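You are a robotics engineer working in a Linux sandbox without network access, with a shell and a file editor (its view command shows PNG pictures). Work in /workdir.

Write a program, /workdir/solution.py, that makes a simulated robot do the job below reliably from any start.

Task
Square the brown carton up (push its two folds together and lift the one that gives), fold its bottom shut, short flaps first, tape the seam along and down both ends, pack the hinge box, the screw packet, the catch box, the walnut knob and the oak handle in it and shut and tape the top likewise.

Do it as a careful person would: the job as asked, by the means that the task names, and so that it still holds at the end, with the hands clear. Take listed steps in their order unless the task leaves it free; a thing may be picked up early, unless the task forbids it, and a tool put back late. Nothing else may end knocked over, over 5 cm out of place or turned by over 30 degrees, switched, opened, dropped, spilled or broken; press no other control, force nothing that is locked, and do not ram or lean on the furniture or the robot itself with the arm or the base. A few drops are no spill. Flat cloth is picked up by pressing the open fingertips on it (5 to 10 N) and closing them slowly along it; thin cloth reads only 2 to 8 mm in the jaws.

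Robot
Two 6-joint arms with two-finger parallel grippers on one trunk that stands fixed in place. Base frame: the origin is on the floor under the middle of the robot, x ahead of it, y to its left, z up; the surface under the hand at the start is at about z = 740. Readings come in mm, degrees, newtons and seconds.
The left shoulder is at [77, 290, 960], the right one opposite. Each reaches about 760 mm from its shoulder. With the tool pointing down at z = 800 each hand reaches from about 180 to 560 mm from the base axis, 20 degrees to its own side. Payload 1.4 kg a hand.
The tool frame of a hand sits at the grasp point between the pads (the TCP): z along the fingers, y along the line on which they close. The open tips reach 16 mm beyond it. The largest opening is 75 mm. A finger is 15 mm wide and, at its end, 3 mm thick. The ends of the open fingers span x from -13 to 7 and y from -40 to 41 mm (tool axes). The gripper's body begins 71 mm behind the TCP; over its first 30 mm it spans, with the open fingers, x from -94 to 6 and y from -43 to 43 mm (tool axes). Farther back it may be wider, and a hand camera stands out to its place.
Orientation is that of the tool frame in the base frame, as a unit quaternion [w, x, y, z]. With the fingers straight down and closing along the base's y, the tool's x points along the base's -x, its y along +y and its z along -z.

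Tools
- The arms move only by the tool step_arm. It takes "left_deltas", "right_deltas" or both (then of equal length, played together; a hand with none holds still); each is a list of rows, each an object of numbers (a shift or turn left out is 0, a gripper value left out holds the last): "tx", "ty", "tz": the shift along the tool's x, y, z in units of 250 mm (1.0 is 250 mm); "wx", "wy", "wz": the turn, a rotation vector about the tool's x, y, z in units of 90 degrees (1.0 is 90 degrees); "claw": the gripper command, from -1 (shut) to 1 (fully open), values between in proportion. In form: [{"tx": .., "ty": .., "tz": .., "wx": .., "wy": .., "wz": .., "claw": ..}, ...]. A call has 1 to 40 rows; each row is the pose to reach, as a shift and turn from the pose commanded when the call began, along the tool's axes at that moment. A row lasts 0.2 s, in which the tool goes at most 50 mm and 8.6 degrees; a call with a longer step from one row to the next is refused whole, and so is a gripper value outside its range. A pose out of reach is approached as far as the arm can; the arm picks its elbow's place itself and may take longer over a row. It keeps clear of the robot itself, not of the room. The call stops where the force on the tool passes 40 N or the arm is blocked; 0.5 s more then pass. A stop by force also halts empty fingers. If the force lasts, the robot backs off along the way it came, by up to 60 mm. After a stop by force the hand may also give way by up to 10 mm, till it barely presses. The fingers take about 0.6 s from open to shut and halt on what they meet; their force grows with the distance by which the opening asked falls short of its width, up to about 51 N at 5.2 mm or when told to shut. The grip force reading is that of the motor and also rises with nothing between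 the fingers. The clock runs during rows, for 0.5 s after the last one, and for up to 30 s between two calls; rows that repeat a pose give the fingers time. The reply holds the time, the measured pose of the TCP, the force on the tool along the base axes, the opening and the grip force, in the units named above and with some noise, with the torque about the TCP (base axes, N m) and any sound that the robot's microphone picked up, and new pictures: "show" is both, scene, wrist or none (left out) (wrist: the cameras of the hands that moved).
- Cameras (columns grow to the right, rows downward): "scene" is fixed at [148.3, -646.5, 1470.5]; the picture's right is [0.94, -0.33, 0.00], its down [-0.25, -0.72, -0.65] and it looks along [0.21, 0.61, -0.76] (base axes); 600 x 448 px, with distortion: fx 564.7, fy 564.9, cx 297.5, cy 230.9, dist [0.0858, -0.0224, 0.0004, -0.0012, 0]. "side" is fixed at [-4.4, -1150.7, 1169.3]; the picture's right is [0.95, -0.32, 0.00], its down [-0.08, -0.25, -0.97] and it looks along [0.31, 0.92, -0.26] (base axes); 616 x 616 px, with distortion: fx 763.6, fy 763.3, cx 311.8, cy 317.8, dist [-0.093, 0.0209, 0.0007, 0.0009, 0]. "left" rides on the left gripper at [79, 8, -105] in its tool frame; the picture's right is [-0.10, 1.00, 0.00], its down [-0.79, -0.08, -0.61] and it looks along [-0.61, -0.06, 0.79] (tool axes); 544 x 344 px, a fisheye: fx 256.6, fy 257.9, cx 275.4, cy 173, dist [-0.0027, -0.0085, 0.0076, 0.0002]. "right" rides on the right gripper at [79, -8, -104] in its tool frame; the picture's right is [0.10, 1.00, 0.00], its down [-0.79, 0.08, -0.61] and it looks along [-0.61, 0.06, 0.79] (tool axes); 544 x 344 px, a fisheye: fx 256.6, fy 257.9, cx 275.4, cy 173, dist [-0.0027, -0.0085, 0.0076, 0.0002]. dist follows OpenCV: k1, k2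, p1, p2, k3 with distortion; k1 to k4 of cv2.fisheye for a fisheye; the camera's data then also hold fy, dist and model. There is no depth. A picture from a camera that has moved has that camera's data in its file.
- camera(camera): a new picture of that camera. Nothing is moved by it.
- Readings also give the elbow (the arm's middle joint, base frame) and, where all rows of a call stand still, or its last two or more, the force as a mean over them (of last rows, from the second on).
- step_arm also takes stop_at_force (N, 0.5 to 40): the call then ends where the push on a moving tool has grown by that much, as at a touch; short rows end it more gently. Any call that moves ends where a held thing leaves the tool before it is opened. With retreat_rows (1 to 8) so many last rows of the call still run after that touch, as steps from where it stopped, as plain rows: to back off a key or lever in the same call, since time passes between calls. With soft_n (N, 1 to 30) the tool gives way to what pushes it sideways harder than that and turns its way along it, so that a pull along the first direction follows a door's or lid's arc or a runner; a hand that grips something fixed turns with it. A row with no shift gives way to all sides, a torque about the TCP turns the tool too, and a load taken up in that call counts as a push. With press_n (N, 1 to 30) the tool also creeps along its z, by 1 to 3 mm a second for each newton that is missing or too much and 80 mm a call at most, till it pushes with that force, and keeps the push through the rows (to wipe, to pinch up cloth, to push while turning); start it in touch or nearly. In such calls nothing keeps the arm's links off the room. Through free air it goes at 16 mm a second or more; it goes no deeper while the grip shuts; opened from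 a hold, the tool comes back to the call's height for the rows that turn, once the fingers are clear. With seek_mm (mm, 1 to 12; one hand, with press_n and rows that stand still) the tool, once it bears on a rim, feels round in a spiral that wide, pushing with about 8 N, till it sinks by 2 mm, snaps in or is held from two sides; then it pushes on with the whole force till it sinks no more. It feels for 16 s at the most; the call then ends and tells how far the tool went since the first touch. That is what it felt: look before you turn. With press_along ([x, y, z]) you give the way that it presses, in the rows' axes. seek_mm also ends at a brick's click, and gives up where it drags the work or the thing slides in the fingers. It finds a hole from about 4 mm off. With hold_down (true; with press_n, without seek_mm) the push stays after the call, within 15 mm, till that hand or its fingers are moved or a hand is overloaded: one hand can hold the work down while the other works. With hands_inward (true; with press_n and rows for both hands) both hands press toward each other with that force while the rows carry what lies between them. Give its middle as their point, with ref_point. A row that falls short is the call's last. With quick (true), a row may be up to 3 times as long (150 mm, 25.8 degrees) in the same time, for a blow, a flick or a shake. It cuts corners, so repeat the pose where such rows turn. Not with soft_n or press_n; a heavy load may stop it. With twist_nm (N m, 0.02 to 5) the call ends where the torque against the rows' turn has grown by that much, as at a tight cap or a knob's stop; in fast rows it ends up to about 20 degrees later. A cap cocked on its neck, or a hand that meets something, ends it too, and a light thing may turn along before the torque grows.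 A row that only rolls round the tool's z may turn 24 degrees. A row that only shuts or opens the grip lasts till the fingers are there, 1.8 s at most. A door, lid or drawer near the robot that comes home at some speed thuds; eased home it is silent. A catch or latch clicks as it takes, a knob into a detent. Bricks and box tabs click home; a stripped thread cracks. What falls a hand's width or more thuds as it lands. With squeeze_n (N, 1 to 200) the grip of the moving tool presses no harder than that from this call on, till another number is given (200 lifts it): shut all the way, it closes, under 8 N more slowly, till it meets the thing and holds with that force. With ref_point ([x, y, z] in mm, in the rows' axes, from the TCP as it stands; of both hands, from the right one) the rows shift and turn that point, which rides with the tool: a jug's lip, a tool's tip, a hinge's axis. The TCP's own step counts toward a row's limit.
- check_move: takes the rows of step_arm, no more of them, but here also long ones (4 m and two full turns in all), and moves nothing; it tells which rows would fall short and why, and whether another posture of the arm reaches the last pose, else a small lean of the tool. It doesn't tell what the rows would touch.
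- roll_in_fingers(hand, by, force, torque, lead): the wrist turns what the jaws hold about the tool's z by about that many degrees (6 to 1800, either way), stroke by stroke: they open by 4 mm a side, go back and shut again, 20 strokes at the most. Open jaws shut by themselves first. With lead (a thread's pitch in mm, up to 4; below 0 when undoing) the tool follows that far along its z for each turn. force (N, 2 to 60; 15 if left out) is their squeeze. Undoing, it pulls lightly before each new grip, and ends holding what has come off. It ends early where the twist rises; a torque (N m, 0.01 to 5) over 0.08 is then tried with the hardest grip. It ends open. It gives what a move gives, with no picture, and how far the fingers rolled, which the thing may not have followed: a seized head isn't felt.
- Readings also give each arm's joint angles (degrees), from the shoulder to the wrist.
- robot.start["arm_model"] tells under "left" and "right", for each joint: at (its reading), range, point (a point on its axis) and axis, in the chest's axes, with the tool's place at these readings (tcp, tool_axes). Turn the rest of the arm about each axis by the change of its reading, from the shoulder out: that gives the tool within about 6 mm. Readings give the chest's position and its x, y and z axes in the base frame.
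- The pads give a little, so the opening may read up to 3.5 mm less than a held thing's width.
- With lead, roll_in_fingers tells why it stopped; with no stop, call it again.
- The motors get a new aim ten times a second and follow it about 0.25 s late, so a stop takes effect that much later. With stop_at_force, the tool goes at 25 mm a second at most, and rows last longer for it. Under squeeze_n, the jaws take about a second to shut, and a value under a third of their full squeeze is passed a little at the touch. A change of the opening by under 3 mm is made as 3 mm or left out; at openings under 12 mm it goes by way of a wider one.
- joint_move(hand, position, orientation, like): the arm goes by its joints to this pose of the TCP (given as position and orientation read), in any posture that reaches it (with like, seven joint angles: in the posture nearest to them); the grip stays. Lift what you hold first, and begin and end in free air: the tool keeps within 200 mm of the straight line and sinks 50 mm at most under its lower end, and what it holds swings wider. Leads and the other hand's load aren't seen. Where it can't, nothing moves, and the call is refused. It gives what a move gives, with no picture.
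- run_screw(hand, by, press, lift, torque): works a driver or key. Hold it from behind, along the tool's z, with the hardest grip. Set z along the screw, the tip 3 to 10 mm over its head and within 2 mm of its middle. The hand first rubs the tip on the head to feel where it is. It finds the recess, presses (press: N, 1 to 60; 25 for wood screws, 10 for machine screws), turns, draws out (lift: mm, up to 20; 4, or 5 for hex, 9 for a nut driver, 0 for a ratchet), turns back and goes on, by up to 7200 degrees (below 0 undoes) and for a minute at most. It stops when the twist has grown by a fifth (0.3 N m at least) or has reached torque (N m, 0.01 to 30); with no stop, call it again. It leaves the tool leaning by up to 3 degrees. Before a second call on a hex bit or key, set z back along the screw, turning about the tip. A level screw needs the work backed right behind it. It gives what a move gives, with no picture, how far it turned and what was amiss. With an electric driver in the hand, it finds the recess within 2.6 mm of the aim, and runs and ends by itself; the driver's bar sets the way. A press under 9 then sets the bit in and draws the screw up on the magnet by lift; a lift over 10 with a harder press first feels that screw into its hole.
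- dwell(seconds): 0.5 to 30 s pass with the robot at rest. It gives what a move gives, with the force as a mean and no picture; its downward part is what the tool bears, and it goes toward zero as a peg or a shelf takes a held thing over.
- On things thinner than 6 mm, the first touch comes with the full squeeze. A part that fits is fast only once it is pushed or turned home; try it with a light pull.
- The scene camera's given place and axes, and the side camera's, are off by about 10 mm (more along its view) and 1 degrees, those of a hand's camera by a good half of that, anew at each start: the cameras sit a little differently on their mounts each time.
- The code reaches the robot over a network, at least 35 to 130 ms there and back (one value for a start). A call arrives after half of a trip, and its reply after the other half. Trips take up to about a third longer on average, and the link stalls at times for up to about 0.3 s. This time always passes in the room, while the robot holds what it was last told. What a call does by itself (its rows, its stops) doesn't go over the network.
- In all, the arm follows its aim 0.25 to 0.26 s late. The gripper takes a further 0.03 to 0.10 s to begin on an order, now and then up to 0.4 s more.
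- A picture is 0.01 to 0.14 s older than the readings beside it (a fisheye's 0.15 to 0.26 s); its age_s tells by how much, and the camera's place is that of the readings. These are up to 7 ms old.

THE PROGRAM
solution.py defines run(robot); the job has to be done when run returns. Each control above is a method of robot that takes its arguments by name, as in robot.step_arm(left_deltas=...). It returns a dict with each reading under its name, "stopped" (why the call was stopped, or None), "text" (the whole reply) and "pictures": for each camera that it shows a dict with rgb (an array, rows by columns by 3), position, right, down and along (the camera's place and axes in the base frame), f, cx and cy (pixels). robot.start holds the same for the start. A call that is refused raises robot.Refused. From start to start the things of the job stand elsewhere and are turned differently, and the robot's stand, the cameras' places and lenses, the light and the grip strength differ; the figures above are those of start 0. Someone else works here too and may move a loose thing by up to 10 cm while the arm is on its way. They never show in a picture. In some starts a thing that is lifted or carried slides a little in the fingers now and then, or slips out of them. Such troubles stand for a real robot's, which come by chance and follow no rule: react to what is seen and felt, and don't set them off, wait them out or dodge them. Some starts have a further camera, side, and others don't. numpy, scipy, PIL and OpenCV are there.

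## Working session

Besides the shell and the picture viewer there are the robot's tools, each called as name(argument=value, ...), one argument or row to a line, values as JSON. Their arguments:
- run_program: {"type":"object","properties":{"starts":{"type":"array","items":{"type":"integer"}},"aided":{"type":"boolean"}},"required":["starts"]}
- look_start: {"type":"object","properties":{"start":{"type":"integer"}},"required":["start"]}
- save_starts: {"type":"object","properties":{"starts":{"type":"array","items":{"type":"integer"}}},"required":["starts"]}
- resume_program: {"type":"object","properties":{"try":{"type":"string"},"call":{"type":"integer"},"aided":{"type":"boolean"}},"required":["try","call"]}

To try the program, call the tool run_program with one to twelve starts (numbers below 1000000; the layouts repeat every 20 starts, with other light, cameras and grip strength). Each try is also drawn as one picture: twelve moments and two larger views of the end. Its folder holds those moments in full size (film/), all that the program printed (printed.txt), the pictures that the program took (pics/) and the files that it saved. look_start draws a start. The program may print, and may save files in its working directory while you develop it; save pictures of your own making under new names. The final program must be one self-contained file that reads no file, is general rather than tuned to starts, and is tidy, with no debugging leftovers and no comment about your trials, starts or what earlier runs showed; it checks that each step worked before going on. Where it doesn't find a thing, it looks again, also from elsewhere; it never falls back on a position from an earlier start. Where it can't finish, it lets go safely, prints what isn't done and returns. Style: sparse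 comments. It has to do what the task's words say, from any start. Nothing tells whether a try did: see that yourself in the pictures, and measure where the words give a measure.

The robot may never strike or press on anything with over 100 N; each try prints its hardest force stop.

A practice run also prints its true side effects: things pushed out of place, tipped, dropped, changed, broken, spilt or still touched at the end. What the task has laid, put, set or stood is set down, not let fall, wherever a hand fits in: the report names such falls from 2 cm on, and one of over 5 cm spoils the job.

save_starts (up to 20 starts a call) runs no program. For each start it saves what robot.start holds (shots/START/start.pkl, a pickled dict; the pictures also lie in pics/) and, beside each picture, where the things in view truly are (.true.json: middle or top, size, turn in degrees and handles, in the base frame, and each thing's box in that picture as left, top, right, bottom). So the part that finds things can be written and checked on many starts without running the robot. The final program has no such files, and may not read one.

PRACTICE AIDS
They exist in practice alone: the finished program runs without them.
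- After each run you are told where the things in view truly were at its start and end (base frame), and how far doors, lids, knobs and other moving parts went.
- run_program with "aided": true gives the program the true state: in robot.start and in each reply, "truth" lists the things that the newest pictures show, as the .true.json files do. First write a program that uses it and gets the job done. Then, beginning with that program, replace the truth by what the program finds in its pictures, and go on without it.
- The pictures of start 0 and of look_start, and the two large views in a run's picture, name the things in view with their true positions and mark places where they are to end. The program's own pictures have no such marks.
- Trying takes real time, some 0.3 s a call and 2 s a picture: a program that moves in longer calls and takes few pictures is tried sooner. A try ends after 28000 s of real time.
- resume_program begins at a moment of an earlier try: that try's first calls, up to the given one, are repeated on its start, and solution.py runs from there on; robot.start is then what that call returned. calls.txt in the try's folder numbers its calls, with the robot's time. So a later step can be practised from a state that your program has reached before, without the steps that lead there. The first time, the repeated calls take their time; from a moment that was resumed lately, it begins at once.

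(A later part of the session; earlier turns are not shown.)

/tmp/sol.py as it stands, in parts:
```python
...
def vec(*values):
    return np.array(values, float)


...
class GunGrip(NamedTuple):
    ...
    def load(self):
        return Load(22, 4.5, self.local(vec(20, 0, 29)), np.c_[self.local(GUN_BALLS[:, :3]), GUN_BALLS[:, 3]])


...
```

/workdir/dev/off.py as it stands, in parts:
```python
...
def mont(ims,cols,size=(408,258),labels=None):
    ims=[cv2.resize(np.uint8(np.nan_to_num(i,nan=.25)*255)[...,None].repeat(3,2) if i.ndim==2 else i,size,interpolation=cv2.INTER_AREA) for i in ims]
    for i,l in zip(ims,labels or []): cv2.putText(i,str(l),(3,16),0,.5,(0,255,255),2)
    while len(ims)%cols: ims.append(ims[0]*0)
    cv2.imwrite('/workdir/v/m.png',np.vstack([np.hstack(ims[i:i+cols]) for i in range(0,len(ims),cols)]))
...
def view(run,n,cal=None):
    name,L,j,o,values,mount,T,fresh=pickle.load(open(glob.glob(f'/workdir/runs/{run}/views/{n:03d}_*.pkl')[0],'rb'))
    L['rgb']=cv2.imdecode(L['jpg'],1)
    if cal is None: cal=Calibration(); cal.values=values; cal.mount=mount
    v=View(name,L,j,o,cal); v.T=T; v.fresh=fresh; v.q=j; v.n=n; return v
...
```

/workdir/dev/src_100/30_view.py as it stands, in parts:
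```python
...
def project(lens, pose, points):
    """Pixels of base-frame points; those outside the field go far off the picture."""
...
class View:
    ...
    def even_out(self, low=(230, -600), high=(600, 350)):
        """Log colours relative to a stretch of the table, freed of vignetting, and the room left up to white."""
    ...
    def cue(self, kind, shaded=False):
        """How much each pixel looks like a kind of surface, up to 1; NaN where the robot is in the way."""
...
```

run_program(
  starts=[120,121,122,123,124,126,128,129],
)

```text
start 120: the program ran to its end; ended at 1230 s after 536 calls; force stops 2, the hardest at 41 N; side effects: none; picture: runs/100_start120/film.png
truly, at the start (base frame, mm): brown carton middle [326.0, -127.0, 742.0], turned -79.0 degrees; hinge box middle [421.0, 144.0, 761.0], turned -81.0 degrees; brown carton inside top [284.0, -135.0, 808.0], turned -79.0 degrees; screw packet middle [331.0, 116.0, 763.0], turned -70.0 degrees; catch box middle [307.0, 216.0, 759.0], turned -77.0 degrees; walnut knob middle [395.0, 251.0, 765.0], turned -165.0 degrees; oak handle middle [327.0, 321.0, 760.0], turned -159.0 degrees; brown carton left wall middle [320.0, -97.0, 748.0], turned to 2.0 degrees (shut 90.0, open 0.0); brown carton left bottom flap middle [244.0, -112.0, 748.0], turned to 0.0 degrees (shut 90.0, open 0.0); brown carton front bottom flap middle [246.0, -142.0, 742.0], turned to 0.0 degrees (shut 90.0, open 0.0); brown carton left top flap middle [396.0, -83.0, 748.0], turned to 0.0 degrees (shut 90.0, open 0.0); fittings board middle [354.0, 220.0, 744.0], turned -165.0 degrees; brown carton front top flap middle [406.0, -112.0, 742.0], turned to 0.0 degrees (shut 90.0, open 0.0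); brown carton back wall middle [349.0, -255.0, 750.0], turned to 178.0 degrees (shut 90.0, open 0.0); brown carton back bottom flap middle [269.0, -270.0, 750.0], turned to 0.0 degrees (shut 90.0, open 0.0); brown carton back top flap middle [429.0, -240.0, 750.0], turned to 0.0 degrees (shut 90.0, open 0.0)
truly, at the end (base frame, mm): brown carton middle [448.0, -84.0, 790.0], turned -48.0 degrees; hinge box middle [421.0, -187.0, 760.0], turned 40.0 degrees; brown carton inside top [398.0, -128.0, 748.0], turned -48.0 degrees; screw packet middle [379.0, -162.0, 759.0], turned 42.0 degrees; catch box middle [345.0, -102.0, 758.0], turned 40.0 degrees; walnut knob middle [423.0, -130.0, 761.0], turned -76.0 degrees; oak handle middle [375.0, -121.0, 758.0], turned -138.0 degrees; fittings board middle [354.0, 220.0, 744.0], turned -165.0 degrees; blue tape gun middle [333.0, -481.0, 769.0], turned -9.0 degrees; brown carton left wall middle [335.0, -58.0, 790.0], turned to 87.4 degrees (shut 90.0, open 0.0); brown carton left top flap middle [358.0, -82.0, 832.0], turned to 94.3 degrees (shut 90.0, open 0.0); brown carton front top flap middle [423.0, -106.0, 838.0], turned to 90.5 degrees (shut 90.0, open 0.0); brown carton back wall middle [352.0, -177.0, 790.0], turned to 92.6 degrees (shut 90.0, open 0.0); brown carton left bottom flap middle [358.0, -82.0, 746.0], turned to 89.8 degrees (shut 90.0, open 0.0); brown carton back top flap middle [376.0, -155.0, 838.0], turned to 90.4 degrees (shut 90.0, open 0.0); brown carton right top flap middle [441.0, -179.0, 833.0], turned to 91.5 degrees (shut 90.0, open 0.0)
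truly, parts that move: brown carton left wall turns from 90 (shut) to 0 (open) degrees: 2 at the start, 2 to 135 on the way, 87.4 at the end; brown carton left bottom flap turns from 90 (shut) to 0 (open) degrees: 0 at the start, 0 to 165.8 on the way, 89.8 at the end; brown carton front bottom flap turns from 90 (shut) to 0 (open) degrees: 0 at the start, 0 to 90.8 on the way, 90.2 at the end; brown carton left top flap turns from 90 (shut) to 0 (open) degrees: 0 at the start, -4.1 to 157.4 on the way, 94.3 at the end; brown carton front top flap turns from 90 (shut) to 0 (open) degrees: 0 at the start, -11.7 to 90.5 on the way, 90.5 at the end; brown carton back wall turns from 90 (shut) to 0 (open) degrees: 178 at the start, 45 to 178 on the way, 92.6 at the end; brown carton back bottom flap turns from 90 (shut) to 0 (open) degrees: 0 at the start, -12.6 to 90.8 on the way, 90.2 at the end; brown carton back top flap turns from 90 (shut) to 0 (open) degrees: 0 at the start, -1.2 to 90.4 on the way, 90.4 at the end
FAILED 66 square the carton a move ended early: stopped in row 6 (left hand): the force 
FAILED 112 square the carton a move ended early: stopped in row 5 (left hand): the force 
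FAILED 379 pack the walnut knob what the left hand held slipped out

start 121: the program ran to its end; ended at 1012 s after 410 calls; force stops 0; side effects: none; picture: runs/100_start121/film.png
truly, at the start (base frame, mm): brown carton middle [423.0, -116.0, 742.0], turned -93.0 degrees; hinge box middle [612.0, 183.0, 761.0], turned -51.0 degrees; brown carton inside top [381.0, -114.0, 808.0], turned -93.0 degrees; screw packet middle [549.0, 113.0, 763.0], turned -40.0 degrees; catch box middle [477.0, 187.0, 759.0], turned -47.0 degrees; walnut knob middle [535.0, 262.0, 765.0], turned -135.0 degrees; oak handle middle [441.0, 288.0, 760.0], turned -129.0 degrees; brown carton front bottom flap middle [342.0, -112.0, 742.0], turned to 0.0 degrees (shut 90.0, open 0.0); brown carton back bottom flap middle [335.0, -241.0, 750.0], turned to 0.0 degrees (shut 90.0, open 0.0); brown carton left bottom flap middle [347.0, -82.0, 748.0], turned to 0.0 degrees (shut 90.0, open 0.0); brown carton back wall middle [417.0, -245.0, 750.0], turned to 178.0 degrees (shut 90.0, open 0.0); brown carton left wall middle [424.0, -86.0, 748.0], turned to 2.0 degrees (shut 90.0, open 0.0); brown carton right bottom flap middle [338.0, -272.0, 744.0], turned to -0.0 degrees (shut 90.0, open 0.0); brown carton right wall middle [415.0, -276.0, 744.0], turned to 2.0 degrees (shut 90.0, open 0.0); brown carton front top flap middle [504.0, -120.0, 742.0], turned to 0.0 degrees (shut 90.0, open 0.0); brown carton back top flap middle [498.0, -249.0, 750.0], turned to 0.0 degrees (shut 90.0, open 0.0)
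truly, at the end (base frame, mm): brown carton middle [468.0, -36.0, 790.0], turned -44.0 degrees; hinge box middle [463.0, -139.0, 760.0], turned 46.0 degrees; brown carton inside top [422.0, -84.0, 748.0], turned -44.0 degrees; screw packet middle [413.0, -112.0, 759.0], turned 47.0 degrees; catch box middle [373.0, -58.0, 758.0], turned 44.0 degrees; walnut knob middle [447.0, -77.0, 761.0], turned -80.0 degrees; fittings board middle [515.0, 214.0, 744.0], turned -135.0 degrees; brown carton left wall middle [354.0, -19.0, 790.0], turned to 87.5 degrees (shut 90.0, open 0.0); brown carton left top flap middle [379.0, -41.0, 831.0], turned to 95.8 degrees (shut 90.0, open 0.0); blue tape gun middle [439.0, -570.0, 769.0], turned 21.0 degrees; brown carton front top flap middle [445.0, -60.0, 838.0], turned to 90.6 degrees (shut 90.0, open 0.0); brown carton left bottom flap middle [379.0, -41.0, 746.0], turned to 89.8 degrees (shut 90.0, open 0.0); brown carton back top flap middle [403.0, -112.0, 838.0], turned to 90.5 degrees (shut 90.0, open 0.0); brown carton front bottom flap middle [445.0, -60.0, 742.0], turned to 90.2 degrees (shut 90.0, open 0.0); brown carton back wall middle [380.0, -136.0, 790.0], turned to 92.5 degrees (shut 90.0, open 0.0)
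truly, parts that move: brown carton front bottom flap turns from 90 (shut) to 0 (open) degrees: 0 at the start, -1.2 to 90.8 on the way, 90.2 at the end; brown carton back bottom flap turns from 90 (shut) to 0 (open) degrees: 0 at the start, -14.2 to 90.8 on the way, 90.2 at the end; brown carton left bottom flap turns from 90 (shut) to 0 (open) degrees: 0 at the start, 0 to 166.4 on the way, 89.8 at the end; brown carton back wall turns from 90 (shut) to 0 (open) degrees: 178 at the start, 45 to 178 on the way, 92.5 at the end; brown carton left wall turns from 90 (shut) to 0 (open) degrees: 2 at the start, 2 to 135 on the way, 87.5 at the end; brown carton right bottom flap turns from 90 (shut) to 0 (open) degrees: -0 at the start, -0 to 167.9 on the way, 89.8 at the end; brown carton right wall turns from 90 (shut) to 0 (open) degrees: 2 at the start, 2 to 135 on the way, 87.5 at the end; brown carton front top flap turns from 90 (shut) to 0 (open) degrees: 0 at the start, -13 to 90.6 on the way, 90.6 at the end

start 122: the program ran to its end; ended at 1138 s after 462 calls; force stops 0; side effects: none; picture: runs/100_start122/film.png
truly, at the start (base frame, mm): brown carton middle [403.0, -121.0, 742.0], turned -77.0 degrees; hinge box middle [443.0, 331.0, 761.0], turned 74.0 degrees; brown carton inside top [362.0, -131.0, 808.0], turned -77.0 degrees; screw packet middle [536.0, 320.0, 763.0], turned 85.0 degrees; catch box middle [516.0, 219.0, 759.0], turned 78.0 degrees; walnut knob middle [421.0, 223.0, 765.0], turned -10.0 degrees; oak handle middle [454.0, 131.0, 760.0], turned -4.0 degrees; brown carton left bottom flap middle [320.0, -109.0, 748.0], turned to 0.0 degrees (shut 90.0, open 0.0); brown carton left wall middle [396.0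, -92.0, 748.0], turned to 2.0 degrees (shut 90.0, open 0.0); brown carton front bottom flap middle [323.0, -139.0, 742.0], turned to 0.0 degrees (shut 90.0, open 0.0); brown carton left top flap middle [471.0, -74.0, 748.0], turned to 0.0 degrees (shut 90.0, open 0.0); brown carton front top flap middle [482.0, -103.0, 742.0], turned to 0.0 degrees (shut 90.0, open 0.0); brown carton back bottom flap middle [353.0, -266.0, 750.0], turned to 0.0 degrees (shut 90.0, open 0.0); brown carton back wall middle [432.0, -248.0, 750.0], turned to 178.0 degrees (shut 90.0, open 0.0); brown carton right bottom flap middle [363.0, -294.0, 744.0], turned to -0.0 degrees (shut 90.0, open 0.0); brown carton right wall middle [439.0, -277.0, 744.0], turned to 2.0 degrees (shut 90.0, open 0.0)
truly, at the end (base frame, mm): brown carton middle [467.0, -39.0, 790.0], turned -44.0 degrees; hinge box middle [453.0, -145.0, 760.0], turned 46.0 degrees; brown carton inside top [420.0, -87.0, 748.0], turned -44.0 degrees; screw packet middle [411.0, -114.0, 760.0], turned 46.0 degrees; catch box middle [369.0, -59.0, 758.0], turned 47.0 degrees; walnut knob middle [447.0, -82.0, 761.0], turned 45.0 degrees; oak handle middle [402.0, -76.0, 758.0], turned 46.0 degrees; fittings board middle [472.0, 235.0, 744.0], turned -10.0 degrees; brown carton left wall middle [352.0, -22.0, 790.0], turned to 88.0 degrees (shut 90.0, open 0.0); brown carton left top flap middle [376.0, -44.0, 831.0], turned to 94.8 degrees (shut 90.0, open 0.0); brown carton front top flap middle [444.0, -63.0, 838.0], turned to 90.6 degrees (shut 90.0, open 0.0); brown carton left bottom flap middle [377.0, -44.0, 746.0], turned to 89.8 degrees (shut 90.0, open 0.0); brown carton back top flap middle [400.0, -115.0,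 838.0], turned to 90.4 degrees (shut 90.0, open 0.0); brown carton front bottom flap middle [444.0, -63.0, 742.0], turned to 90.2 degrees (shut 90.0, open 0.0); blue tape gun middle [516.0, -544.0, 769.0], turned -2.0 degrees
truly, parts that move: brown carton left bottom flap turns from 90 (shut) to 0 (open) degrees: 0 at the start, 0 to 166.3 on the way, 89.8 at the end; brown carton left wall turns from 90 (shut) to 0 (open) degrees: 2 at the start, 2 to 135 on the way, 88 at the end; brown carton front bottom flap turns from 90 (shut) to 0 (open) degrees: 0 at the start, -1.4 to 90.9 on the way, 90.2 at the end; brown carton left top flap turns from 90 (shut) to 0 (open) degrees: 0 at the start, -3.9 to 156.8 on the way, 94.8 at the end; brown carton front top flap turns from 90 (shut) to 0 (open) degrees: 0 at the start, -10 to 90.6 on the way, 90.6 at the end; brown carton back bottom flap turns from 90 (shut) to 0 (open) degrees: 0 at the start, -12.2 to 90.9 on the way, 90.2 at the end; brown carton back wall turns from 90 (shut) to 0 (open) degrees: 178 at the start, 45 to 178 on the way, 92 at the end; brown carton right bottom flap turns from 90 (shut) to 0 (open) degrees: -0 at the start, -0 to 167.9 on the way, 89.8 at the end
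FAILED 111 turn the bottom up a move ended early: out of reach

start 123: the program ran to its end; ended at 1194 s after 514 calls; force stops 0; side effects: none; picture: runs/100_start123/film.png
truly, at the start (base frame, mm): brown carton middle [397.0, -117.0, 742.0], turned -92.0 degrees; hinge box middle [420.0, 314.0, 761.0], turned 48.0 degrees; brown carton inside top [354.0, -115.0, 808.0], turned -92.0 degrees; screw packet middle [499.0, 263.0, 763.0], turned 59.0 degrees; catch box middle [436.0, 181.0, 759.0], turned 52.0 degrees; walnut knob middle [353.0, 226.0, 765.0], turned -36.0 degrees; oak handle middle [342.0, 129.0, 760.0], turned -30.0 degrees; brown carton left bottom flap middle [320.0, -84.0, 748.0], turned to 0.0 degrees (shut 90.0, open 0.0); brown carton front bottom flap middle [315.0, -114.0, 742.0], turned to 0.0 degrees (shut 90.0, open 0.0); brown carton left wall middle [397.0, -87.0, 748.0], turned to 2.0 degrees (shut 90.0, open 0.0); brown carton back bottom flap middle [311.0, -244.0, 750.0], turned to 0.0 degrees (shut 90.0, open 0.0); fittings board middle [404.0, 214.0, 744.0], turned -36.0 degrees; brown carton back wall middle [393.0, -246.0, 750.0], turned to 178.0 degrees (shut 90.0, open 0.0); brown carton right bottom flap middle [314.0, -274.0, 744.0], turned to -0.0 degrees (shut 90.0, open 0.0); brown carton left top flap middle [475.0, -89.0, 748.0], turned to 0.0 degrees (shut 90.0, open 0.0); brown carton right wall middle [392.0, -277.0, 744.0], turned to 2.0 degrees (shut 90.0, open 0.0)
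truly, at the end (base frame, mm): brown carton middle [473.0, -21.0, 794.0], turned -44.0 degrees; hinge box middle [463.0, -127.0, 761.0], turned 45.0 degrees; brown carton inside top [425.0, -67.0, 752.0], turned -44.0 degrees; screw packet middle [412.0, -94.0, 762.0], turned 44.0 degrees; catch box middle [368.0, -37.0, 765.0], turned 46.0 degrees; walnut knob middle [444.0, -56.0, 765.0], turned 61.0 degrees; oak handle middle [394.0, -52.0, 765.0], turned 43.0 degrees; fittings board middle [404.0, 214.0, 744.0], turned -36.0 degrees; brown carton left wall middle [359.0, -3.0, 798.0], turned to 87.4 degrees (shut 90.0, open 0.0); brown carton left top flap middle [385.0, -26.0, 837.0], turned to 96.5 degrees (shut 90.0, open 0.0); blue tape gun middle [407.0, -492.0, 769.0], turned -3.0 degrees; brown carton front top flap middle [451.0, -46.0, 842.0], turned to 90.6 degrees (shut 90.0, open 0.0); brown carton left bottom flap middle [382.0, -24.0, 753.0], turned to 89.9 degrees (shut 90.0, open 0.0); brown carton back top flap middle [408.0, -98.0, 842.0], turned to 90.4 degrees (shut 90.0, open 0.0); brown carton front bottom flap middle [448.0, -43.0, 746.0], turned to 90.2 degrees (shut 90.0, open 0.0); brown carton back wall middle [384.0, -120.0, 794.0], turned to 92.6 degrees (shut 90.0, open 0.0)
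truly, parts that move: brown carton left bottom flap turns from 90 (shut) to 0 (open) degrees: 0 at the start, 0 to 165.3 on the way, 89.9 at the end; brown carton front bottom flap turns from 90 (shut) to 0 (open) degrees: 0 at the start, -1.5 to 90.7 on the way, 90.2 at the end; brown carton left wall turns from 90 (shut) to 0 (open) degrees: 2 at the start, 2 to 135 on the way, 87.4 at the end; brown carton back bottom flap turns from 90 (shut) to 0 (open) degrees: 0 at the start, -18.7 to 90.8 on the way, 90.2 at the end; brown carton back wall turns from 90 (shut) to 0 (open) degrees: 178 at the start, 45 to 178 on the way, 92.6 at the end; brown carton right bottom flap turns from 90 (shut) to 0 (open) degrees: -0 at the start, -0 to 166.8 on the way, 89.9 at the end; brown carton left top flap turns from 90 (shut) to 0 (open) degrees: 0 at the start, -3.3 to 159 on the way, 96.5 at the end; brown carton right wall turns from 90 (shut) to 0 (open) degrees: 2 at the start, 2 to 135 on the way, 87.4 at the end
FAILED 327 pack the walnut knob what the left hand held slipped out
FAILED 348 pack the walnut knob the walnut knob is not under the hand

start 124: the program ran to its end; ended at 1133 s after 459 calls; force stops 0; side effects: none; picture: runs/100_start124/film.png
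truly, at the start (base frame, mm): brown carton middle [357.0, -202.0, 742.0], turned -98.0 degrees; hinge box middle [494.0, 306.0, 761.0], turned 52.0 degrees; brown carton inside top [315.0, -196.0, 808.0], turned -98.0 degrees; screw packet middle [576.0, 261.0, 763.0], turned 63.0 degrees; catch box middle [520.0, 175.0, 759.0], turned 56.0 degrees; walnut knob middle [434.0, 214.0, 765.0], turned -32.0 degrees; oak handle middle [430.0, 116.0, 760.0], turned -26.0 degrees; brown carton left bottom flap middle [284.0, -162.0, 748.0], turned to 0.0 degrees (shut 90.0, open 0.0); fittings board middle [485.0, 206.0, 744.0], turned -32.0 degrees; brown carton left wall middle [361.0, -172.0, 748.0], turned to 2.0 degrees (shut 90.0, open 0.0); brown carton front bottom flap middle [276.0, -191.0, 742.0], turned to 0.0 degrees (shut 90.0, open 0.0); brown carton left top flap middle [438.0, -183.0, 748.0], turned to 0.0 degrees (shut 90.0, open 0.0); brown carton front top flap middle [438.0, -213.0, 742.0], turned to 0.0 degrees (shut 90.0, open 0.0); brown carton back bottom flap middle [259.0, -320.0, 750.0], turned to 0.0 degrees (shut 90.0, open 0.0); brown carton back wall middle [339.0, -331.0, 750.0], turned to 178.0 degrees (shut 90.0, open 0.0); brown carton right bottom flap middle [258.0, -350.0, 744.0], turned to -0.0 degrees (shut 90.0, open 0.0)
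truly, at the end (base frame, mm): brown carton middle [473.0, -36.0, 790.0], turned -43.0 degrees; hinge box middle [467.0, -140.0, 760.0], turned 47.0 degrees; brown carton inside top [428.0, -85.0, 748.0], turned -43.0 degrees; screw packet middle [422.0, -112.0, 760.0], turned 47.0 degrees; catch box middle [378.0, -62.0, 758.0], turned 48.0 degrees; walnut knob middle [456.0, -78.0, 762.0], turned 34.0 degrees; oak handle middle [414.0, -75.0, 756.0], turned 48.0 degrees; blue tape gun middle [336.0, -501.0, 769.0], turned -18.0 degrees; fittings board middle [485.0, 206.0, 744.0], turned -32.0 degrees; brown carton left wall middle [359.0, -20.0, 790.0], turned to 88.0 degrees (shut 90.0, open 0.0); brown carton left top flap middle [383.0, -42.0, 830.0], turned to 96.4 degrees (shut 90.0, open 0.0); brown carton front top flap middle [451.0, -60.0, 838.0], turned to 90.7 degrees (shut 90.0, open 0.0); brown carton left bottom flap middle [384.0, -42.0, 746.0], turned to 89.8 degrees (shut 90.0, open 0.0); brown carton back top flap middle [408.0, -112.0, 838.0], turned to 90.5 degrees (shut 90.0, open 0.0); brown carton front bottom flap middle [451.0, -60.0, 742.0], turned to 90.2 degrees (shut 90.0, open 0.0)
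truly, parts that move: brown carton left bottom flap turns from 90 (shut) to 0 (open) degrees: 0 at the start, 0 to 165.6 on the way, 89.8 at the end; brown carton left wall turns from 90 (shut) to 0 (open) degrees: 2 at the start, 2 to 135 on the way, 88 at the end; brown carton front bottom flap turns from 90 (shut) to 0 (open) degrees: 0 at the start, -0.5 to 90.8 on the way, 90.2 at the end; brown carton left top flap turns from 90 (shut) to 0 (open) degrees: 0 at the start, -0.2 to 159.1 on the way, 96.4 at the end; brown carton front top flap turns from 90 (shut) to 0 (open) degrees: 0 at the start, -12.6 to 90.7 on the way, 90.7 at the end; brown carton back bottom flap turns from 90 (shut) to 0 (open) degrees: 0 at the start, -26.2 to 90.9 on the way, 90.2 at the end; brown carton back wall turns from 90 (shut) to 0 (open) degrees: 178 at the start, 45 to 178 on the way, 92 at the end; brown carton right bottom flap turns from 90 (shut) to 0 (open) degrees: -0 at the start, -0 to 166.6 on the way, 89.8 at the end

start 126: the program ran to its end; ended at 1200 s after 496 calls; force stops 0; side effects: none; picture: runs/100_start126/film.png
truly, at the start (base frame, mm): brown carton middle [455.0, -164.0, 742.0], turned -58.0 degrees; hinge box middle [527.0, 140.0, 761.0], turned -55.0 degrees; brown carton inside top [419.0, -186.0, 808.0], turned -58.0 degrees; screw packet middle [460.0, 74.0, 763.0], turned -44.0 degrees; catch box middle [393.0, 153.0, 759.0], turned -51.0 degrees; walnut knob middle [456.0, 224.0, 765.0], turned -139.0 degrees; oak handle middle [364.0, 256.0, 760.0], turned -133.0 degrees; brown carton left bottom flap middle [373.0, -180.0, 748.0], turned to 0.0 degrees (shut 90.0, open 0.0); brown carton front bottom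 flap middle [386.0, -207.0, 742.0], turned to 0.0 degrees (shut 90.0, open 0.0); brown carton left wall middle [439.0, -138.0, 748.0], turned to 2.0 degrees (shut 90.0, open 0.0); brown carton left top flap middle [505.0, -97.0, 748.0], turned to 0.0 degrees (shut 90.0, open 0.0); brown carton back bottom flap middle [455.0, -317.0, 750.0], turned to 0.0 degrees (shut 90.0, open 0.0); brown carton front top flap middle [524.0, -121.0, 742.0], turned to 0.0 degrees (shut 90.0, open 0.0); fittings board middle [433.0, 177.0, 744.0], turned -139.0 degrees; brown carton back wall middle [524.0, -274.0, 750.0], turned to 178.0 degrees (shut 90.0, open 0.0); brown carton right bottom flap middle [474.0, -341.0, 744.0], turned to -0.0 degrees (shut 90.0, open 0.0)
truly, at the end (base frame, mm): brown carton middle [430.0, -51.0, 790.0], turned -48.0 degrees; hinge box middle [418.0, -151.0, 762.0], turned 43.0 degrees; brown carton inside top [381.0, -95.0, 748.0], turned -48.0 degrees; screw packet middle [369.0, -122.0, 759.0], turned 43.0 degrees; catch box middle [332.0, -66.0, 762.0], turned 41.0 degrees; walnut knob middle [726.0, 179.0, 757.0], turned -153.0 degrees; oak handle middle [364.0, 256.0, 760.0], turned -133.0 degrees; fittings board middle [433.0, 177.0, 744.0], turned -139.0 degrees; brown carton front top flap middle [431.0, -50.0, 871.0], turned to -2.5 degrees (shut 90.0, open 0.0); brown carton left top flap middle [318.0, -26.0, 867.0], turned to 1.1 degrees (shut 90.0, open 0.0); blue tape gun middle [473.0, -485.0, 769.0], turned 32.0 degrees; brown carton left wall middle [317.0, -26.0, 790.0], turned to 87.9 degrees (shut 90.0, open 0.0); brown carton front bottom flap middle [406.0, -73.0, 742.0], turned to 90.6 degrees (shut 90.0, open 0.0);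 brown carton back top flap middle [334.0, -144.0, 871.0], turned to -1.3 degrees (shut 90.0, open 0.0); brown carton left bottom flap middle [340.0, -49.0, 748.0], turned to 94.9 degrees (shut 90.0, open 0.0); brown carton right top flap middle [447.0, -169.0, 867.0], turned to 0.1 degrees (shut 90.0, open 0.0)
truly, parts that move: brown carton left bottom flap turns from 90 (shut) to 0 (open) degrees: 0 at the start, 0 to 166.9 on the way, 94.9 at the end; brown carton front bottom flap turns from 90 (shut) to 0 (open) degrees: 0 at the start, -0.3 to 90.8 on the way, 90.6 at the end; brown carton left wall turns from 90 (shut) to 0 (open) degrees: 2 at the start, 2 to 135 on the way, 87.9 at the end; brown carton left top flap turns from 90 (shut) to 0 (open) degrees: 0 at the start, 0 to 2.2 on the way, 1.1 at the end; brown carton back bottom flap turns from 90 (shut) to 0 (open) degrees: 0 at the start, -14.8 to 90.8 on the way, 90.5 at the end; brown carton front top flap turns from 90 (shut) to 0 (open) degrees: 0 at the start, -11.9 to 4.3 on the way, -2.5 at the end; brown carton back wall turns from 90 (shut) to 0 (open) degrees: 178 at the start, 45 to 178 on the way, 92.1 at the end; brown carton right bottom flap turns from 90 (shut) to 0 (open) degrees: -0 at the start, -0 to 167.5 on the way, 92.2 at the end
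FAILED 343 pack the walnut knob the walnut knob is not under the hand
FAILED 367 pack the walnut knob what the left hand held slipped out
FAILED 394 pack the walnut knob the walnut knob is not between the fingers
FAILED 419 pack the walnut knob the walnut knob is not between the fingers
FAILED 438 pack the walnut knob the walnut knob is not under the hand
FAILED 459 pack the walnut knob the walnut knob is not between the fingers
FAILED 479 pack the walnut knob the walnut knob is not under the hand
FAILED 496 END could not pack the walnut knob

start 128: the program ran to its end; ended at 1110 s after 448 calls; force stops 0; side effects: none; picture: runs/100_start128/film.png
truly, at the start (base frame, mm): hinge box middle [516.0, 198.0, 761.0], turned 154.0 degrees; brown carton inside top [423.0, -178.0, 808.0], turned -92.0 degrees; screw packet middle [544.0, 288.0, 763.0], turned 165.0 degrees; catch box middle [639.0, 250.0, 759.0], turned 158.0 degrees; walnut knob middle [618.0, 158.0, 765.0], turned 70.0 degrees; oak handle middle [714.0, 173.0, 760.0], turned 76.0 degrees; brown carton left bottom flap middle [388.0, -146.0, 748.0], turned to 0.0 degrees (shut 90.0, open 0.0); brown carton front bottom flap middle [384.0, -176.0, 742.0], turned to 0.0 degrees (shut 90.0, open 0.0); brown carton left wall middle [466.0, -149.0, 748.0], turned to 2.0 degrees (shut 90.0, open 0.0); brown carton back bottom flap middle [380.0, -306.0, 750.0], turned to 0.0 degrees (shut 90.0, open 0.0); brown carton right bottom flap middle [383.0, -336.0, 744.0], turned to -0.0 degrees (shut 90.0, open 0.0); brown carton back wall middle [461.0, -309.0, 750.0], turned to 178.0 degrees (shut 90.0, open 0.0); brown carton left top flap middle [543.0, -151.0, 748.0], turned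 to 0.0 degrees (shut 90.0, open 0.0); brown carton front top flap middle [546.0, -181.0, 742.0], turned to 0.0 degrees (shut 90.0, open 0.0); brown carton right wall middle [460.0, -339.0, 744.0], turned to 2.0 degrees (shut 90.0, open 0.0); brown carton back top flap middle [543.0, -311.0, 750.0], turned to 0.0 degrees (shut 90.0, open 0.0)
truly, at the end (base frame, mm): brown carton middle [472.0, -18.0, 790.0], turned -43.0 degrees; hinge box middle [466.0, -120.0, 760.0], turned -133.0 degrees; brown carton inside top [426.0, -67.0, 748.0], turned -43.0 degrees; screw packet middle [418.0, -94.0, 759.0], turned -132.0 degrees; catch box middle [376.0, -39.0, 758.0], turned -131.0 degrees; walnut knob middle [454.0, -62.0, 761.0], turned 127.0 degrees; oak handle middle [409.0, -55.0, 758.0], turned 47.0 degrees; brown carton left wall middle [357.0, -2.0, 790.0], turned to 88.3 degrees (shut 90.0, open 0.0); brown carton left top flap middle [382.0, -24.0, 832.0], turned to 94.5 degrees (shut 90.0, open 0.0); blue tape gun middle [443.0, -555.0, 769.0], turned 18.0 degrees; brown carton front top flap middle [449.0, -42.0, 838.0], turned to 90.6 degrees (shut 90.0, open 0.0); brown carton left bottom flap middle [382.0, -24.0, 746.0], turned to 89.9 degrees (shut 90.0, open 0.0); brown carton back top flap middle [406.0, -94.0, 838.0], turned to 90.4 degrees (shut 90.0, open 0.0); fittings board middle [616.0, 210.0, 744.0], turned 70.0 degrees; brown carton front bottom flap middle [449.0, -42.0, 742.0], turned to 90.2 degrees (shut 90.0, open 0.0); brown carton back wall middle [383.0, -118.0, 790.0], turned to 91.7 degrees (shut 90.0, open 0.0)
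truly, parts that move: brown carton left bottom flap turns from 90 (shut) to 0 (open) degrees: 0 at the start, 0 to 165.3 on the way, 89.9 at the end; brown carton front bottom flap turns from 90 (shut) to 0 (open) degrees: 0 at the start, -0.1 to 90.9 on the way, 90.2 at the end; brown carton left wall turns from 90 (shut) to 0 (open) degrees: 2 at the start, 2 to 135 on the way, 88.3 at the end; brown carton back bottom flap turns from 90 (shut) to 0 (open) degrees: 0 at the start, -24 to 90.9 on the way, 90.2 at the end; brown carton right bottom flap turns from 90 (shut) to 0 (open) degrees: -0 at the start, -0 to 166.7 on the way, 89.9 at the end; brown carton back wall turns from 90 (shut) to 0 (open) degrees: 178 at the start, 45 to 178 on the way, 91.7 at the end; brown carton left top flap turns from 90 (shut) to 0 (open) degrees: 0 at the start, 0 to 156 on the way, 94.5 at the end; brown carton front top flap turns from 90 (shut) to 0 (open) degrees: 0 at the start, -14.1 to 90.6 on the way, 90.6 at the end

start 129: the program ran to its end; ended at 1129 s after 476 calls; force stops 0; side effects: none; picture: runs/100_start129/film.png
truly, at the start (base frame, mm): brown carton middle [334.0, -55.0, 742.0], turned -65.0 degrees; hinge box middle [580.0, 366.0, 761.0], turned -11.0 degrees; brown carton inside top [296.0, -73.0, 808.0], turned -65.0 degrees; screw packet middle [576.0, 272.0, 763.0], turned 0.0 degrees; catch box middle [474.0, 283.0, 759.0], turned -7.0 degrees; walnut knob middle [470.0, 377.0, 765.0], turned -95.0 degrees; oak handle middle [381.0, 337.0, 760.0], turned -89.0 degrees; brown carton left bottom flap middle [251.0, -61.0, 748.0], turned to 0.0 degrees (shut 90.0, open 0.0); brown carton front bottom flap middle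 [261.0, -89.0, 742.0], turned to 0.0 degrees (shut 90.0, open 0.0); brown carton left wall middle [322.0, -28.0, 748.0], turned to 2.0 degrees (shut 90.0, open 0.0); brown carton back bottom flap middle [316.0, -207.0, 750.0], turned to 0.0 degrees (shut 90.0, open 0.0); brown carton left top flap middle [392.0, 5.0, 748.0], turned to 0.0 degrees (shut 90.0, open 0.0); brown carton back wall middle [389.0, -173.0, 750.0], turned to 178.0 degrees (shut 90.0, open 0.0); brown carton front top flap middle [408.0, -21.0, 742.0], turned to 0.0 degrees (shut 90.0, open 0.0); fittings board middle [486.0, 328.0, 744.0], turned -95.0 degrees; brown carton right bottom flap middle [332.0, -233.0, 744.0], turned to -0.0 degrees (shut 90.0, open 0.0)
truly, at the end (base frame, mm): brown carton middle [435.0, -43.0, 790.0], turned -48.0 degrees; hinge box middle [419.0, -144.0, 760.0], turned 42.0 degrees; brown carton inside top [385.0, -88.0, 748.0], turned -48.0 degrees; screw packet middle [373.0, -115.0, 759.0], turned 41.0 degrees; catch box middle [338.0, -56.0, 758.0], turned 41.0 degrees; walnut knob middle [411.0, -87.0, 761.0], turned -65.0 degrees; oak handle middle [365.0, -78.0, 758.0], turned -139.0 degrees; fittings board middle [486.0, 328.0, 744.0], turned -95.0 degrees; brown carton left wall middle [321.0, -17.0, 790.0], turned to 89.1 degrees (shut 90.0, open 0.0); brown carton left top flap middle [343.0, -42.0, 831.0], turned to 94.6 degrees (shut 90.0, open 0.0); brown carton front top flap middle [410.0, -66.0, 838.0], turned to 90.7 degrees (shut 90.0, open 0.0); blue tape gun middle [444.0, -383.0, 769.0], turned 15.0 degrees; brown carton left bottom flap middle [343.0, -42.0, 746.0], turned to 89.9 degrees (shut 90.0, open 0.0); brown carton back top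 flap middle [362.0, -112.0, 838.0], turned to 90.6 degrees (shut 90.0, open 0.0); brown carton front bottom flap middle [410.0, -66.0, 742.0], turned to 90.3 degrees (shut 90.0, open 0.0); brown carton back wall middle [337.0, -135.0, 790.0], turned to 90.9 degrees (shut 90.0, open 0.0)
truly, parts that move: brown carton left bottom flap turns from 90 (shut) to 0 (open) degrees: 0 at the start, 0 to 165.8 on the way, 89.9 at the end; brown carton front bottom flap turns from 90 (shut) to 0 (open) degrees: 0 at the start, -0.5 to 91.1 on the way, 90.3 at the end; brown carton left wall turns from 90 (shut) to 0 (open) degrees: 2 at the start, 2 to 135 on the way, 89.1 at the end; brown carton back bottom flap turns from 90 (shut) to 0 (open) degrees: 0 at the start, -11 to 91 on the way, 90.3 at the end; brown carton left top flap turns from 90 (shut) to 0 (open) degrees: 0 at the start, 0 to 155.9 on the way, 94.6 at the end; brown carton back wall turns from 90 (shut) to 0 (open) degrees: 178 at the start, 45 to 178 on the way, 90.9 at the end; brown carton front top flap turns from 90 (shut) to 0 (open) degrees: 0 at the start, -14.7 to 90.7 on the way, 90.7 at the end; brown carton right bottom flap turns from 90 (shut) to 0 (open) degrees: -0 at the start, -0 to 165.9 on the way, 89.9 at the end
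```

```bash
cd /workdir && for d in runs/100_*; do echo "$d $(tail -1 $d/log.txt | cut -c1-30)"; done; sed -n '/## pack the walnut/,$p' runs/100_start126/log.txt | grep -v -E "identify|room to work|failed \[|##" | cut -c1-130 | head -48; grep -h -B3 "slipped out" runs/100_start12[03]/log.txt | cut -c1-170; grep -B5 -A1 FAILED runs/100_start122/log.txt | cut -c1-250; grep -B7 -A1 "FAILED square" runs/100_start120/log.txt | grep -v "  >" | sed -E 's/a move ended.*one //' | cut -c1-200
```

```text
runs/100_start120 536 ## done
runs/100_start121 410 ## done
runs/100_start122 462 ## done
runs/100_start123 514 ## done
runs/100_start124 459 ## done
runs/100_start126 496 failed [[1.7, 0.0, -0.3], 
runs/100_start128 448 ## done
runs/100_start129 476 ## done
340 grasp walnut knob [-10.1  36.    0.    0. ] 40.65
341 grasp walnut knob [-10.1  36.    0.    0. ] 40.65
343 close [445.7 223.9  16.    8.4] 0.00 0.00 
343 FAILED pack the walnut knob the walnut knob is not under the hand [('pack', 2042), ('pick', 2009), ('confirm_fitting', 1206)]
359 walnut knob [475.  164.5  -2.    8.9] 0.81 1.00 
359 grasp walnut knob [-18.1  36.    0.    0. ] 41.17
360 grasp walnut knob [-18.1  36.    0.    0. ] 41.17
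362 close [479.1 164.8  -2.5   4.7] 0.68 0.64 
362 grasp walnut knob [-17.9  36.    0.    0. ] 36.93
364 held 36.90 [ 0.9 -0.7  1. ]
366   > heard: thud ; stopped in row 7 (left hand): the held thing left the tool; the commanded pose is now the measured one
367 FAILED pack the walnut knob what the left hand held slipped out [('pack', 2052), ('approach', 1415), ('travel', 853), ('glide'
389 walnut knob [578.9 213.3  12.6   7. ] 0.47 0.78 
389 grasp walnut knob [-9.5 36.   0.   0. ] 39.25
390 grasp walnut knob [-9.5 36.   0.   0. ] 39.25
392 close [571.6 220.5   3.4   4. ] 0.52 0.56 
392 grasp walnut knob [-8.8 36.   0.   0. ] 36.23
394 held 0.00 [ 1.  -0.3 -0.5]
394 FAILED pack the walnut knob the walnut knob is not between the fingers [('pack', 2042), ('pick', 2015)]
410 walnut knob [588.8 208.5   8.8   2.1] 0.52 0.46 
414 walnut knob [585.9 216.2   0.4   7.1] 0.58 0.77 
414 grasp walnut knob [-9.1 36.   0.   0. ] 39.34
415 grasp walnut knob [-9.1 36.   0.   0. ] 39.34
417 close [578.  212.2   1.6   4.6] 0.50 0.56 
417 grasp walnut knob [-9.6 36.   0.   0. ] 36.83
419 held 0.00 [2.  0.9 0. ]
419 FAILED pack the walnut knob the walnut knob is not between the fingers [('pack', 2042), ('pick', 2015)]
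435 walnut knob [675.7 188.7  14.    5. ] 0.48 0.76 
435 grasp walnut knob [-10.2  44.    0.    0. ] 36.87
436 grasp walnut knob [-10.2  44.    0.    0. ] 36.87
438 close [672.1 187.5  11.3   2.6] 0.31 0.37 
438 FAILED pack the walnut knob the walnut knob is not under the hand [('pack', 2042), ('pick', 2009), ('confirm_fitting', 1206)]
454 walnut knob [674.8 180.1   4.    4.5] 0.46 0.56 
454 grasp walnut knob [-11.  44.   0.   0.] 36.39
455 grasp walnut knob [-11.  44.   0.   0.] 36.39
457 close [682.6 186.   17.9  -2.5] 0.33 0.38 
457 grasp walnut knob [-11.  44.   0.   0.] 36.39
459 held 0.30 [ 1.2 -0.6 -0.2]
459 FAILED pack the walnut knob the walnut knob is not between the fingers [('pack', 2042), ('pick', 2015)]
476 walnut knob [716.1 184.4   4.8  -1.6] 0.45 0.65 
476 grasp walnut knob [-50.  52.   0.  28.] 29.80
476 grasp oak handle [47.3 -4.   0.   0. ] 29.76
477 grasp walnut knob [-50.  52.   0.  28.] 29.80
479 close [706.4 193.  -16.1  -5. ] 0.37 0.40 
479 FAILED pack the walnut knob the walnut knob is not under the hand [('pack', 2042), ('pick', 2009), ('confirm_fitting', 1206)]
496 walnut knob [716.2 184.4   1.2  -1.8] 0.42 0.62 
496 FAILED END could not pack the walnut knob [('work', 2141)]
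374 grasp walnut knob [-8.4 36.   0.   0. ] 36.89
376 held 36.60 [ 0.3 -0.3  0.4]
378   > heard: thud ; stopped in row 10 (left hand): the held thing left the tool; the commanded pose is now the measured one
379 FAILED pack the walnut knob what the left hand held slipped out [('pack', 2052), ('approach', 1415), ('travel', 853), ('glide', 705), ('play', 719), ('send', 755)]
--
322 grasp walnut knob [-54.9  36.    0.    0. ] 38.65
324 held 36.70 [-0.4  0.1  0.3]
326   > stopped in row 6 (left hand): the held thing left the tool; the commanded pose is now the measured one
327 FAILED pack the walnut knob what the left hand held slipped out [('pack', 2052), ('approach', 1415), ('travel', 853), ('glide', 705), ('play', 719), ('send', 755)]
107 pinched 10.30 [-0.7 -0.9  5.4]
108 in line 2.70 [ 1.   0.1 -2.1]
109 hang 2.70 [-1.2  2.5 -2.1]
110 down 3.00 [ 0.5 -2.4  8.9]
111   > left hand out of reach, approached as far as the arm can: row 1 (row 1: the arm can't take that pose from this posture; short by 0.0 mm and 3.0 degrees)
111 FAILED turn the bottom up a move ended early: out of reach [('upend', 1695), ('release', 764), ('grip', 759), ('glide', 705), ('play', 718)]
111 failed [[1.0, -0.1, 0.0], [-0.03, 0.03, 0.01], [-0.1, -1.0, -0.4], [-0.01, 0.01, 0.02]]
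55 flat [ 321.1 -128.3  -79.1] 0.95 
55 room to square -14.39
55 flat goal [400. -90. -80.] 13.02
55 stances [(30, 0, 0, 14), (15, 0, 0, 15)]
62 still there 0.92 0.82
64 floor 1.12 5.42 [-1.7  5.4 11.8] [ 0.1 -0.8  0.9] 0.00 0.00
66 FAILED square the carton [('square', 1618), ('unlock', 1601), ('place_flat', 1541), ('slide_flat', 1561), ('squeeze', 1579), ('glide', 705), ('play', 718)]
66 failed [[-0.2, 0.5, 1.8], [-0.01, -0.01, -0.01], [0.7, -0.5, -0.8], [0.02, 0.01, 0.05]]
--
87 still there 0.92 0.86
92 floor 1.02 -0.45 [-0.7  2.2  5.5] [-1.  -0.2  2.1] 0.00 0.00
100 flat [400.6 -89.4 -79.7] 0.99 
100 room to square 13.02
107 still there 0.90 0.70
110 floor -0.03 -1.13 [-2.3  5.1  9.5] [-1.5  0.2  5. ] 0.00 0.00
112 FAILED square the carton [('square', 1618), ('unlock', 1603), ('lift_fold', 1584), ('squeeze', 1579), ('glide', 705), ('play', 718)]
112 failed [[0.6, -0.6, 0.9], [-0.01, -0.02, -0.01], [-3.1, 1.3, 0.6], [-0.05, 0.02, 0.04]]
```

```bash
cd /workdir && cat > /tmp/t.py <<'EOF'
from off import *
ims=[];L=[]
for run,ns,c in (('100_start126',(362,),(479,165,765)),('100_start126',(387,389,392,414,417),(582,215,760)),('100_start126',(435,438,457),(678,186,757)),('100_start126',(479,),(716,184,757))):
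    for n in ns:
        v=view(run,n); p=project(v.lens,v.pose,vec(*c)).round().astype(int); v.even_out(vec(*c[:2])-130,vec(*c[:2])+130)
        cut=lambda a:cv2.resize(cv2.copyMakeBorder(a,40,40,40,40,0)[p[1]:p[1]+80,p[0]:p[0]+80],(120,120),interpolation=cv2.INTER_CUBIC)
        ims.append(cut(v.lens['rgb'][...,::-1].copy())); L.append(np.clip(cut(np.float32(v.cue('walnut',shaded=True))),0,1))
mont(ims+L,10,(120,120))
EOF
dev/py /tmp/t.py; grep -n -A32 "def cue" src/30_view.py; python3 -c "
import json
for t in json.load(open('shots/6/pics/000_left.true.json'))['things']+json.load(open('shots/6/pics/000_scene.true.json'))['things']:
    if 'knob' in t['name'] or 'board' in t['name']: print(t)" | head -2
```

```text
151:    def cue(self, kind, shaded=False):
152-        """How much each pixel looks like a kind of surface, up to 1; NaN where the robot is in the way."""
153-        r, g, b = np.moveaxis(self.tones, -1, 0)
154-        warm, light = (r - b) / (0.2 + 0.5 * self.headroom), r / self.headroom
155-        value = {"card": lambda: 0.8 * (np.maximum(warm, 0) + np.clip(light, -0.3, 1)),
156-                 "blue": lambda: -1.2 * warm,
157-                 "white": lambda: 1.3 * np.minimum(r, b) / self.headroom - np.maximum(warm - 0.25, 0),
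158-                 "orange": lambda: np.minimum(1.2 * warm + 0.5 * np.minimum(light, 3 * warm), 1.5 + 4 * r),
159-                 "oak": lambda: warm - 0.25 if shaded else self.cue("orange"),
160-                 "walnut": lambda: np.minimum((r - g) / 0.22, 1.3 - 3 * light)}[kind]()
161-        lowest = -4 if shaded and kind == "white" else 0
162-        return np.where(self.clear, np.clip(value, lowest, 1), np.nan).astype(np.float32)
163-
164-
165-def find_mount(views):
166-    """How far a hand's camera sits off its given place, from the fingertips: they stay dark in all its pictures."""
167-    view = views[0]
168-    nominal = (view.place, view.axes)
169-    tips = np.array([[5, side * (view.openings[view.name] / 2 + 1.8), TIP] for side in (-1, 1)])
170-    level = np.max([np.float32(other.lens["rgb"]) @ np.float32([1.5, 0, -1]) for other in views], axis=0)
171-    rows, columns = np.mgrid[-8:15, -14:15]
172-    wedge = np.clip(np.min([rows + 0.7, 2 + 0.27 * rows - columns, 1.7 + 0.66 * rows + columns], axis=0), 0, 1)
173-    seen = []
174-    for (u, v), template in zip(np.int32(project(view.lens, nominal, tips)) - 50, (wedge, wedge[:, ::-1])):
175-        patch = level[v:v + 100, u:u + 100]
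176-        patch = np.log(np.clip(patch, 40, np.percentile(patch, 60)))
177-        match = cv2.resize(cv2.matchTemplate(patch, np.float32(-template), cv2.TM_CCOEFF_NORMED), None, None, 3, 3,
178-                           cv2.INTER_CUBIC)
179-        _, likeness, _, corner = cv2.minMaxLoc(match)
180-        if likeness < 0.7:
181-            raise Failed("the fingertips were not found in the hand camera")
182-        seen.append((vec(*corner) - 1) / 3 + (u + 14, v + 8.5))
183-    shift = np.zeros(3)
{'name': 'walnut knob', 'centre': [456.0, 224.0, 765.0], 'size': [38.0, 38.0, 34.0], 'yaw': -139.0, 'tilt': 0, 'foot_top_z': [748.0, 782.0], 'box': [361, 146, 381, 167]}
{'name': 'walnut knob', 'centre': [456.0, 224.0, 765.0], 'size': [38.0, 38.0, 34.0], 'yaw': -139.0, 'tilt': 0, 'foot_top_z': [748.0, 782.0], 'box': [358, 159, 373, 175]}Traceback (most recent call last):
  File "/tmp/t.py", line 7, in <module>
    ims.append(cut(v.lens['rgb'][...,::-1].copy())); L.append(np.clip(cut(np.float32(v.cue('walnut',shaded=True))),0,1))
               ~~~^^^^^^^^^^^^^^^^^^^^^^^^^^^^^^^^
  File "/tmp/t.py", line 6, in <lambda>
    cut=lambda a:cv2.resize(cv2.copyMakeBorder(a,40,40,40,40,0)[p[1]:p[1]+80,p[0]:p[0]+80],(120,120),interpolation=cv2.INTER_CUBIC)
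                 ~~~~~~~~~~^^^^^^^^^^^^^^^^^^^^^^^^^^^^^^^^^^^^^^^^^^^^^^^^^^^^^^^^^^^^^^^^^^^^^^^^^^^^^^^^^^^^^^^^^^^^^^^^^^^^^^^^
cv2.error: OpenCV(4.12.0) /io/opencv/modules/imgproc/src/resize.cpp:4208: error: (-215:Assertion failed) !ssize.empty() in function 'resize'
```

View /workdir/v/m.png

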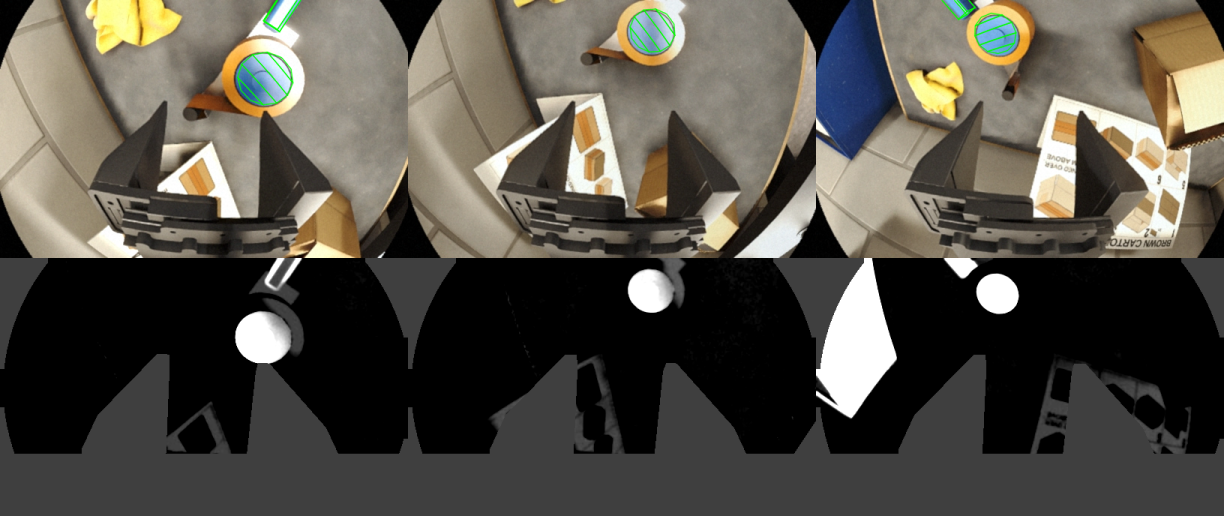

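```bash
cd /workdir && sed -i 's/.round().astype(int);/.round().astype(int).clip(0,340+200*np.array([1,0]));/' /tmp/t.py && dev/py /tmp/t.py
```

```text
(no output)
```

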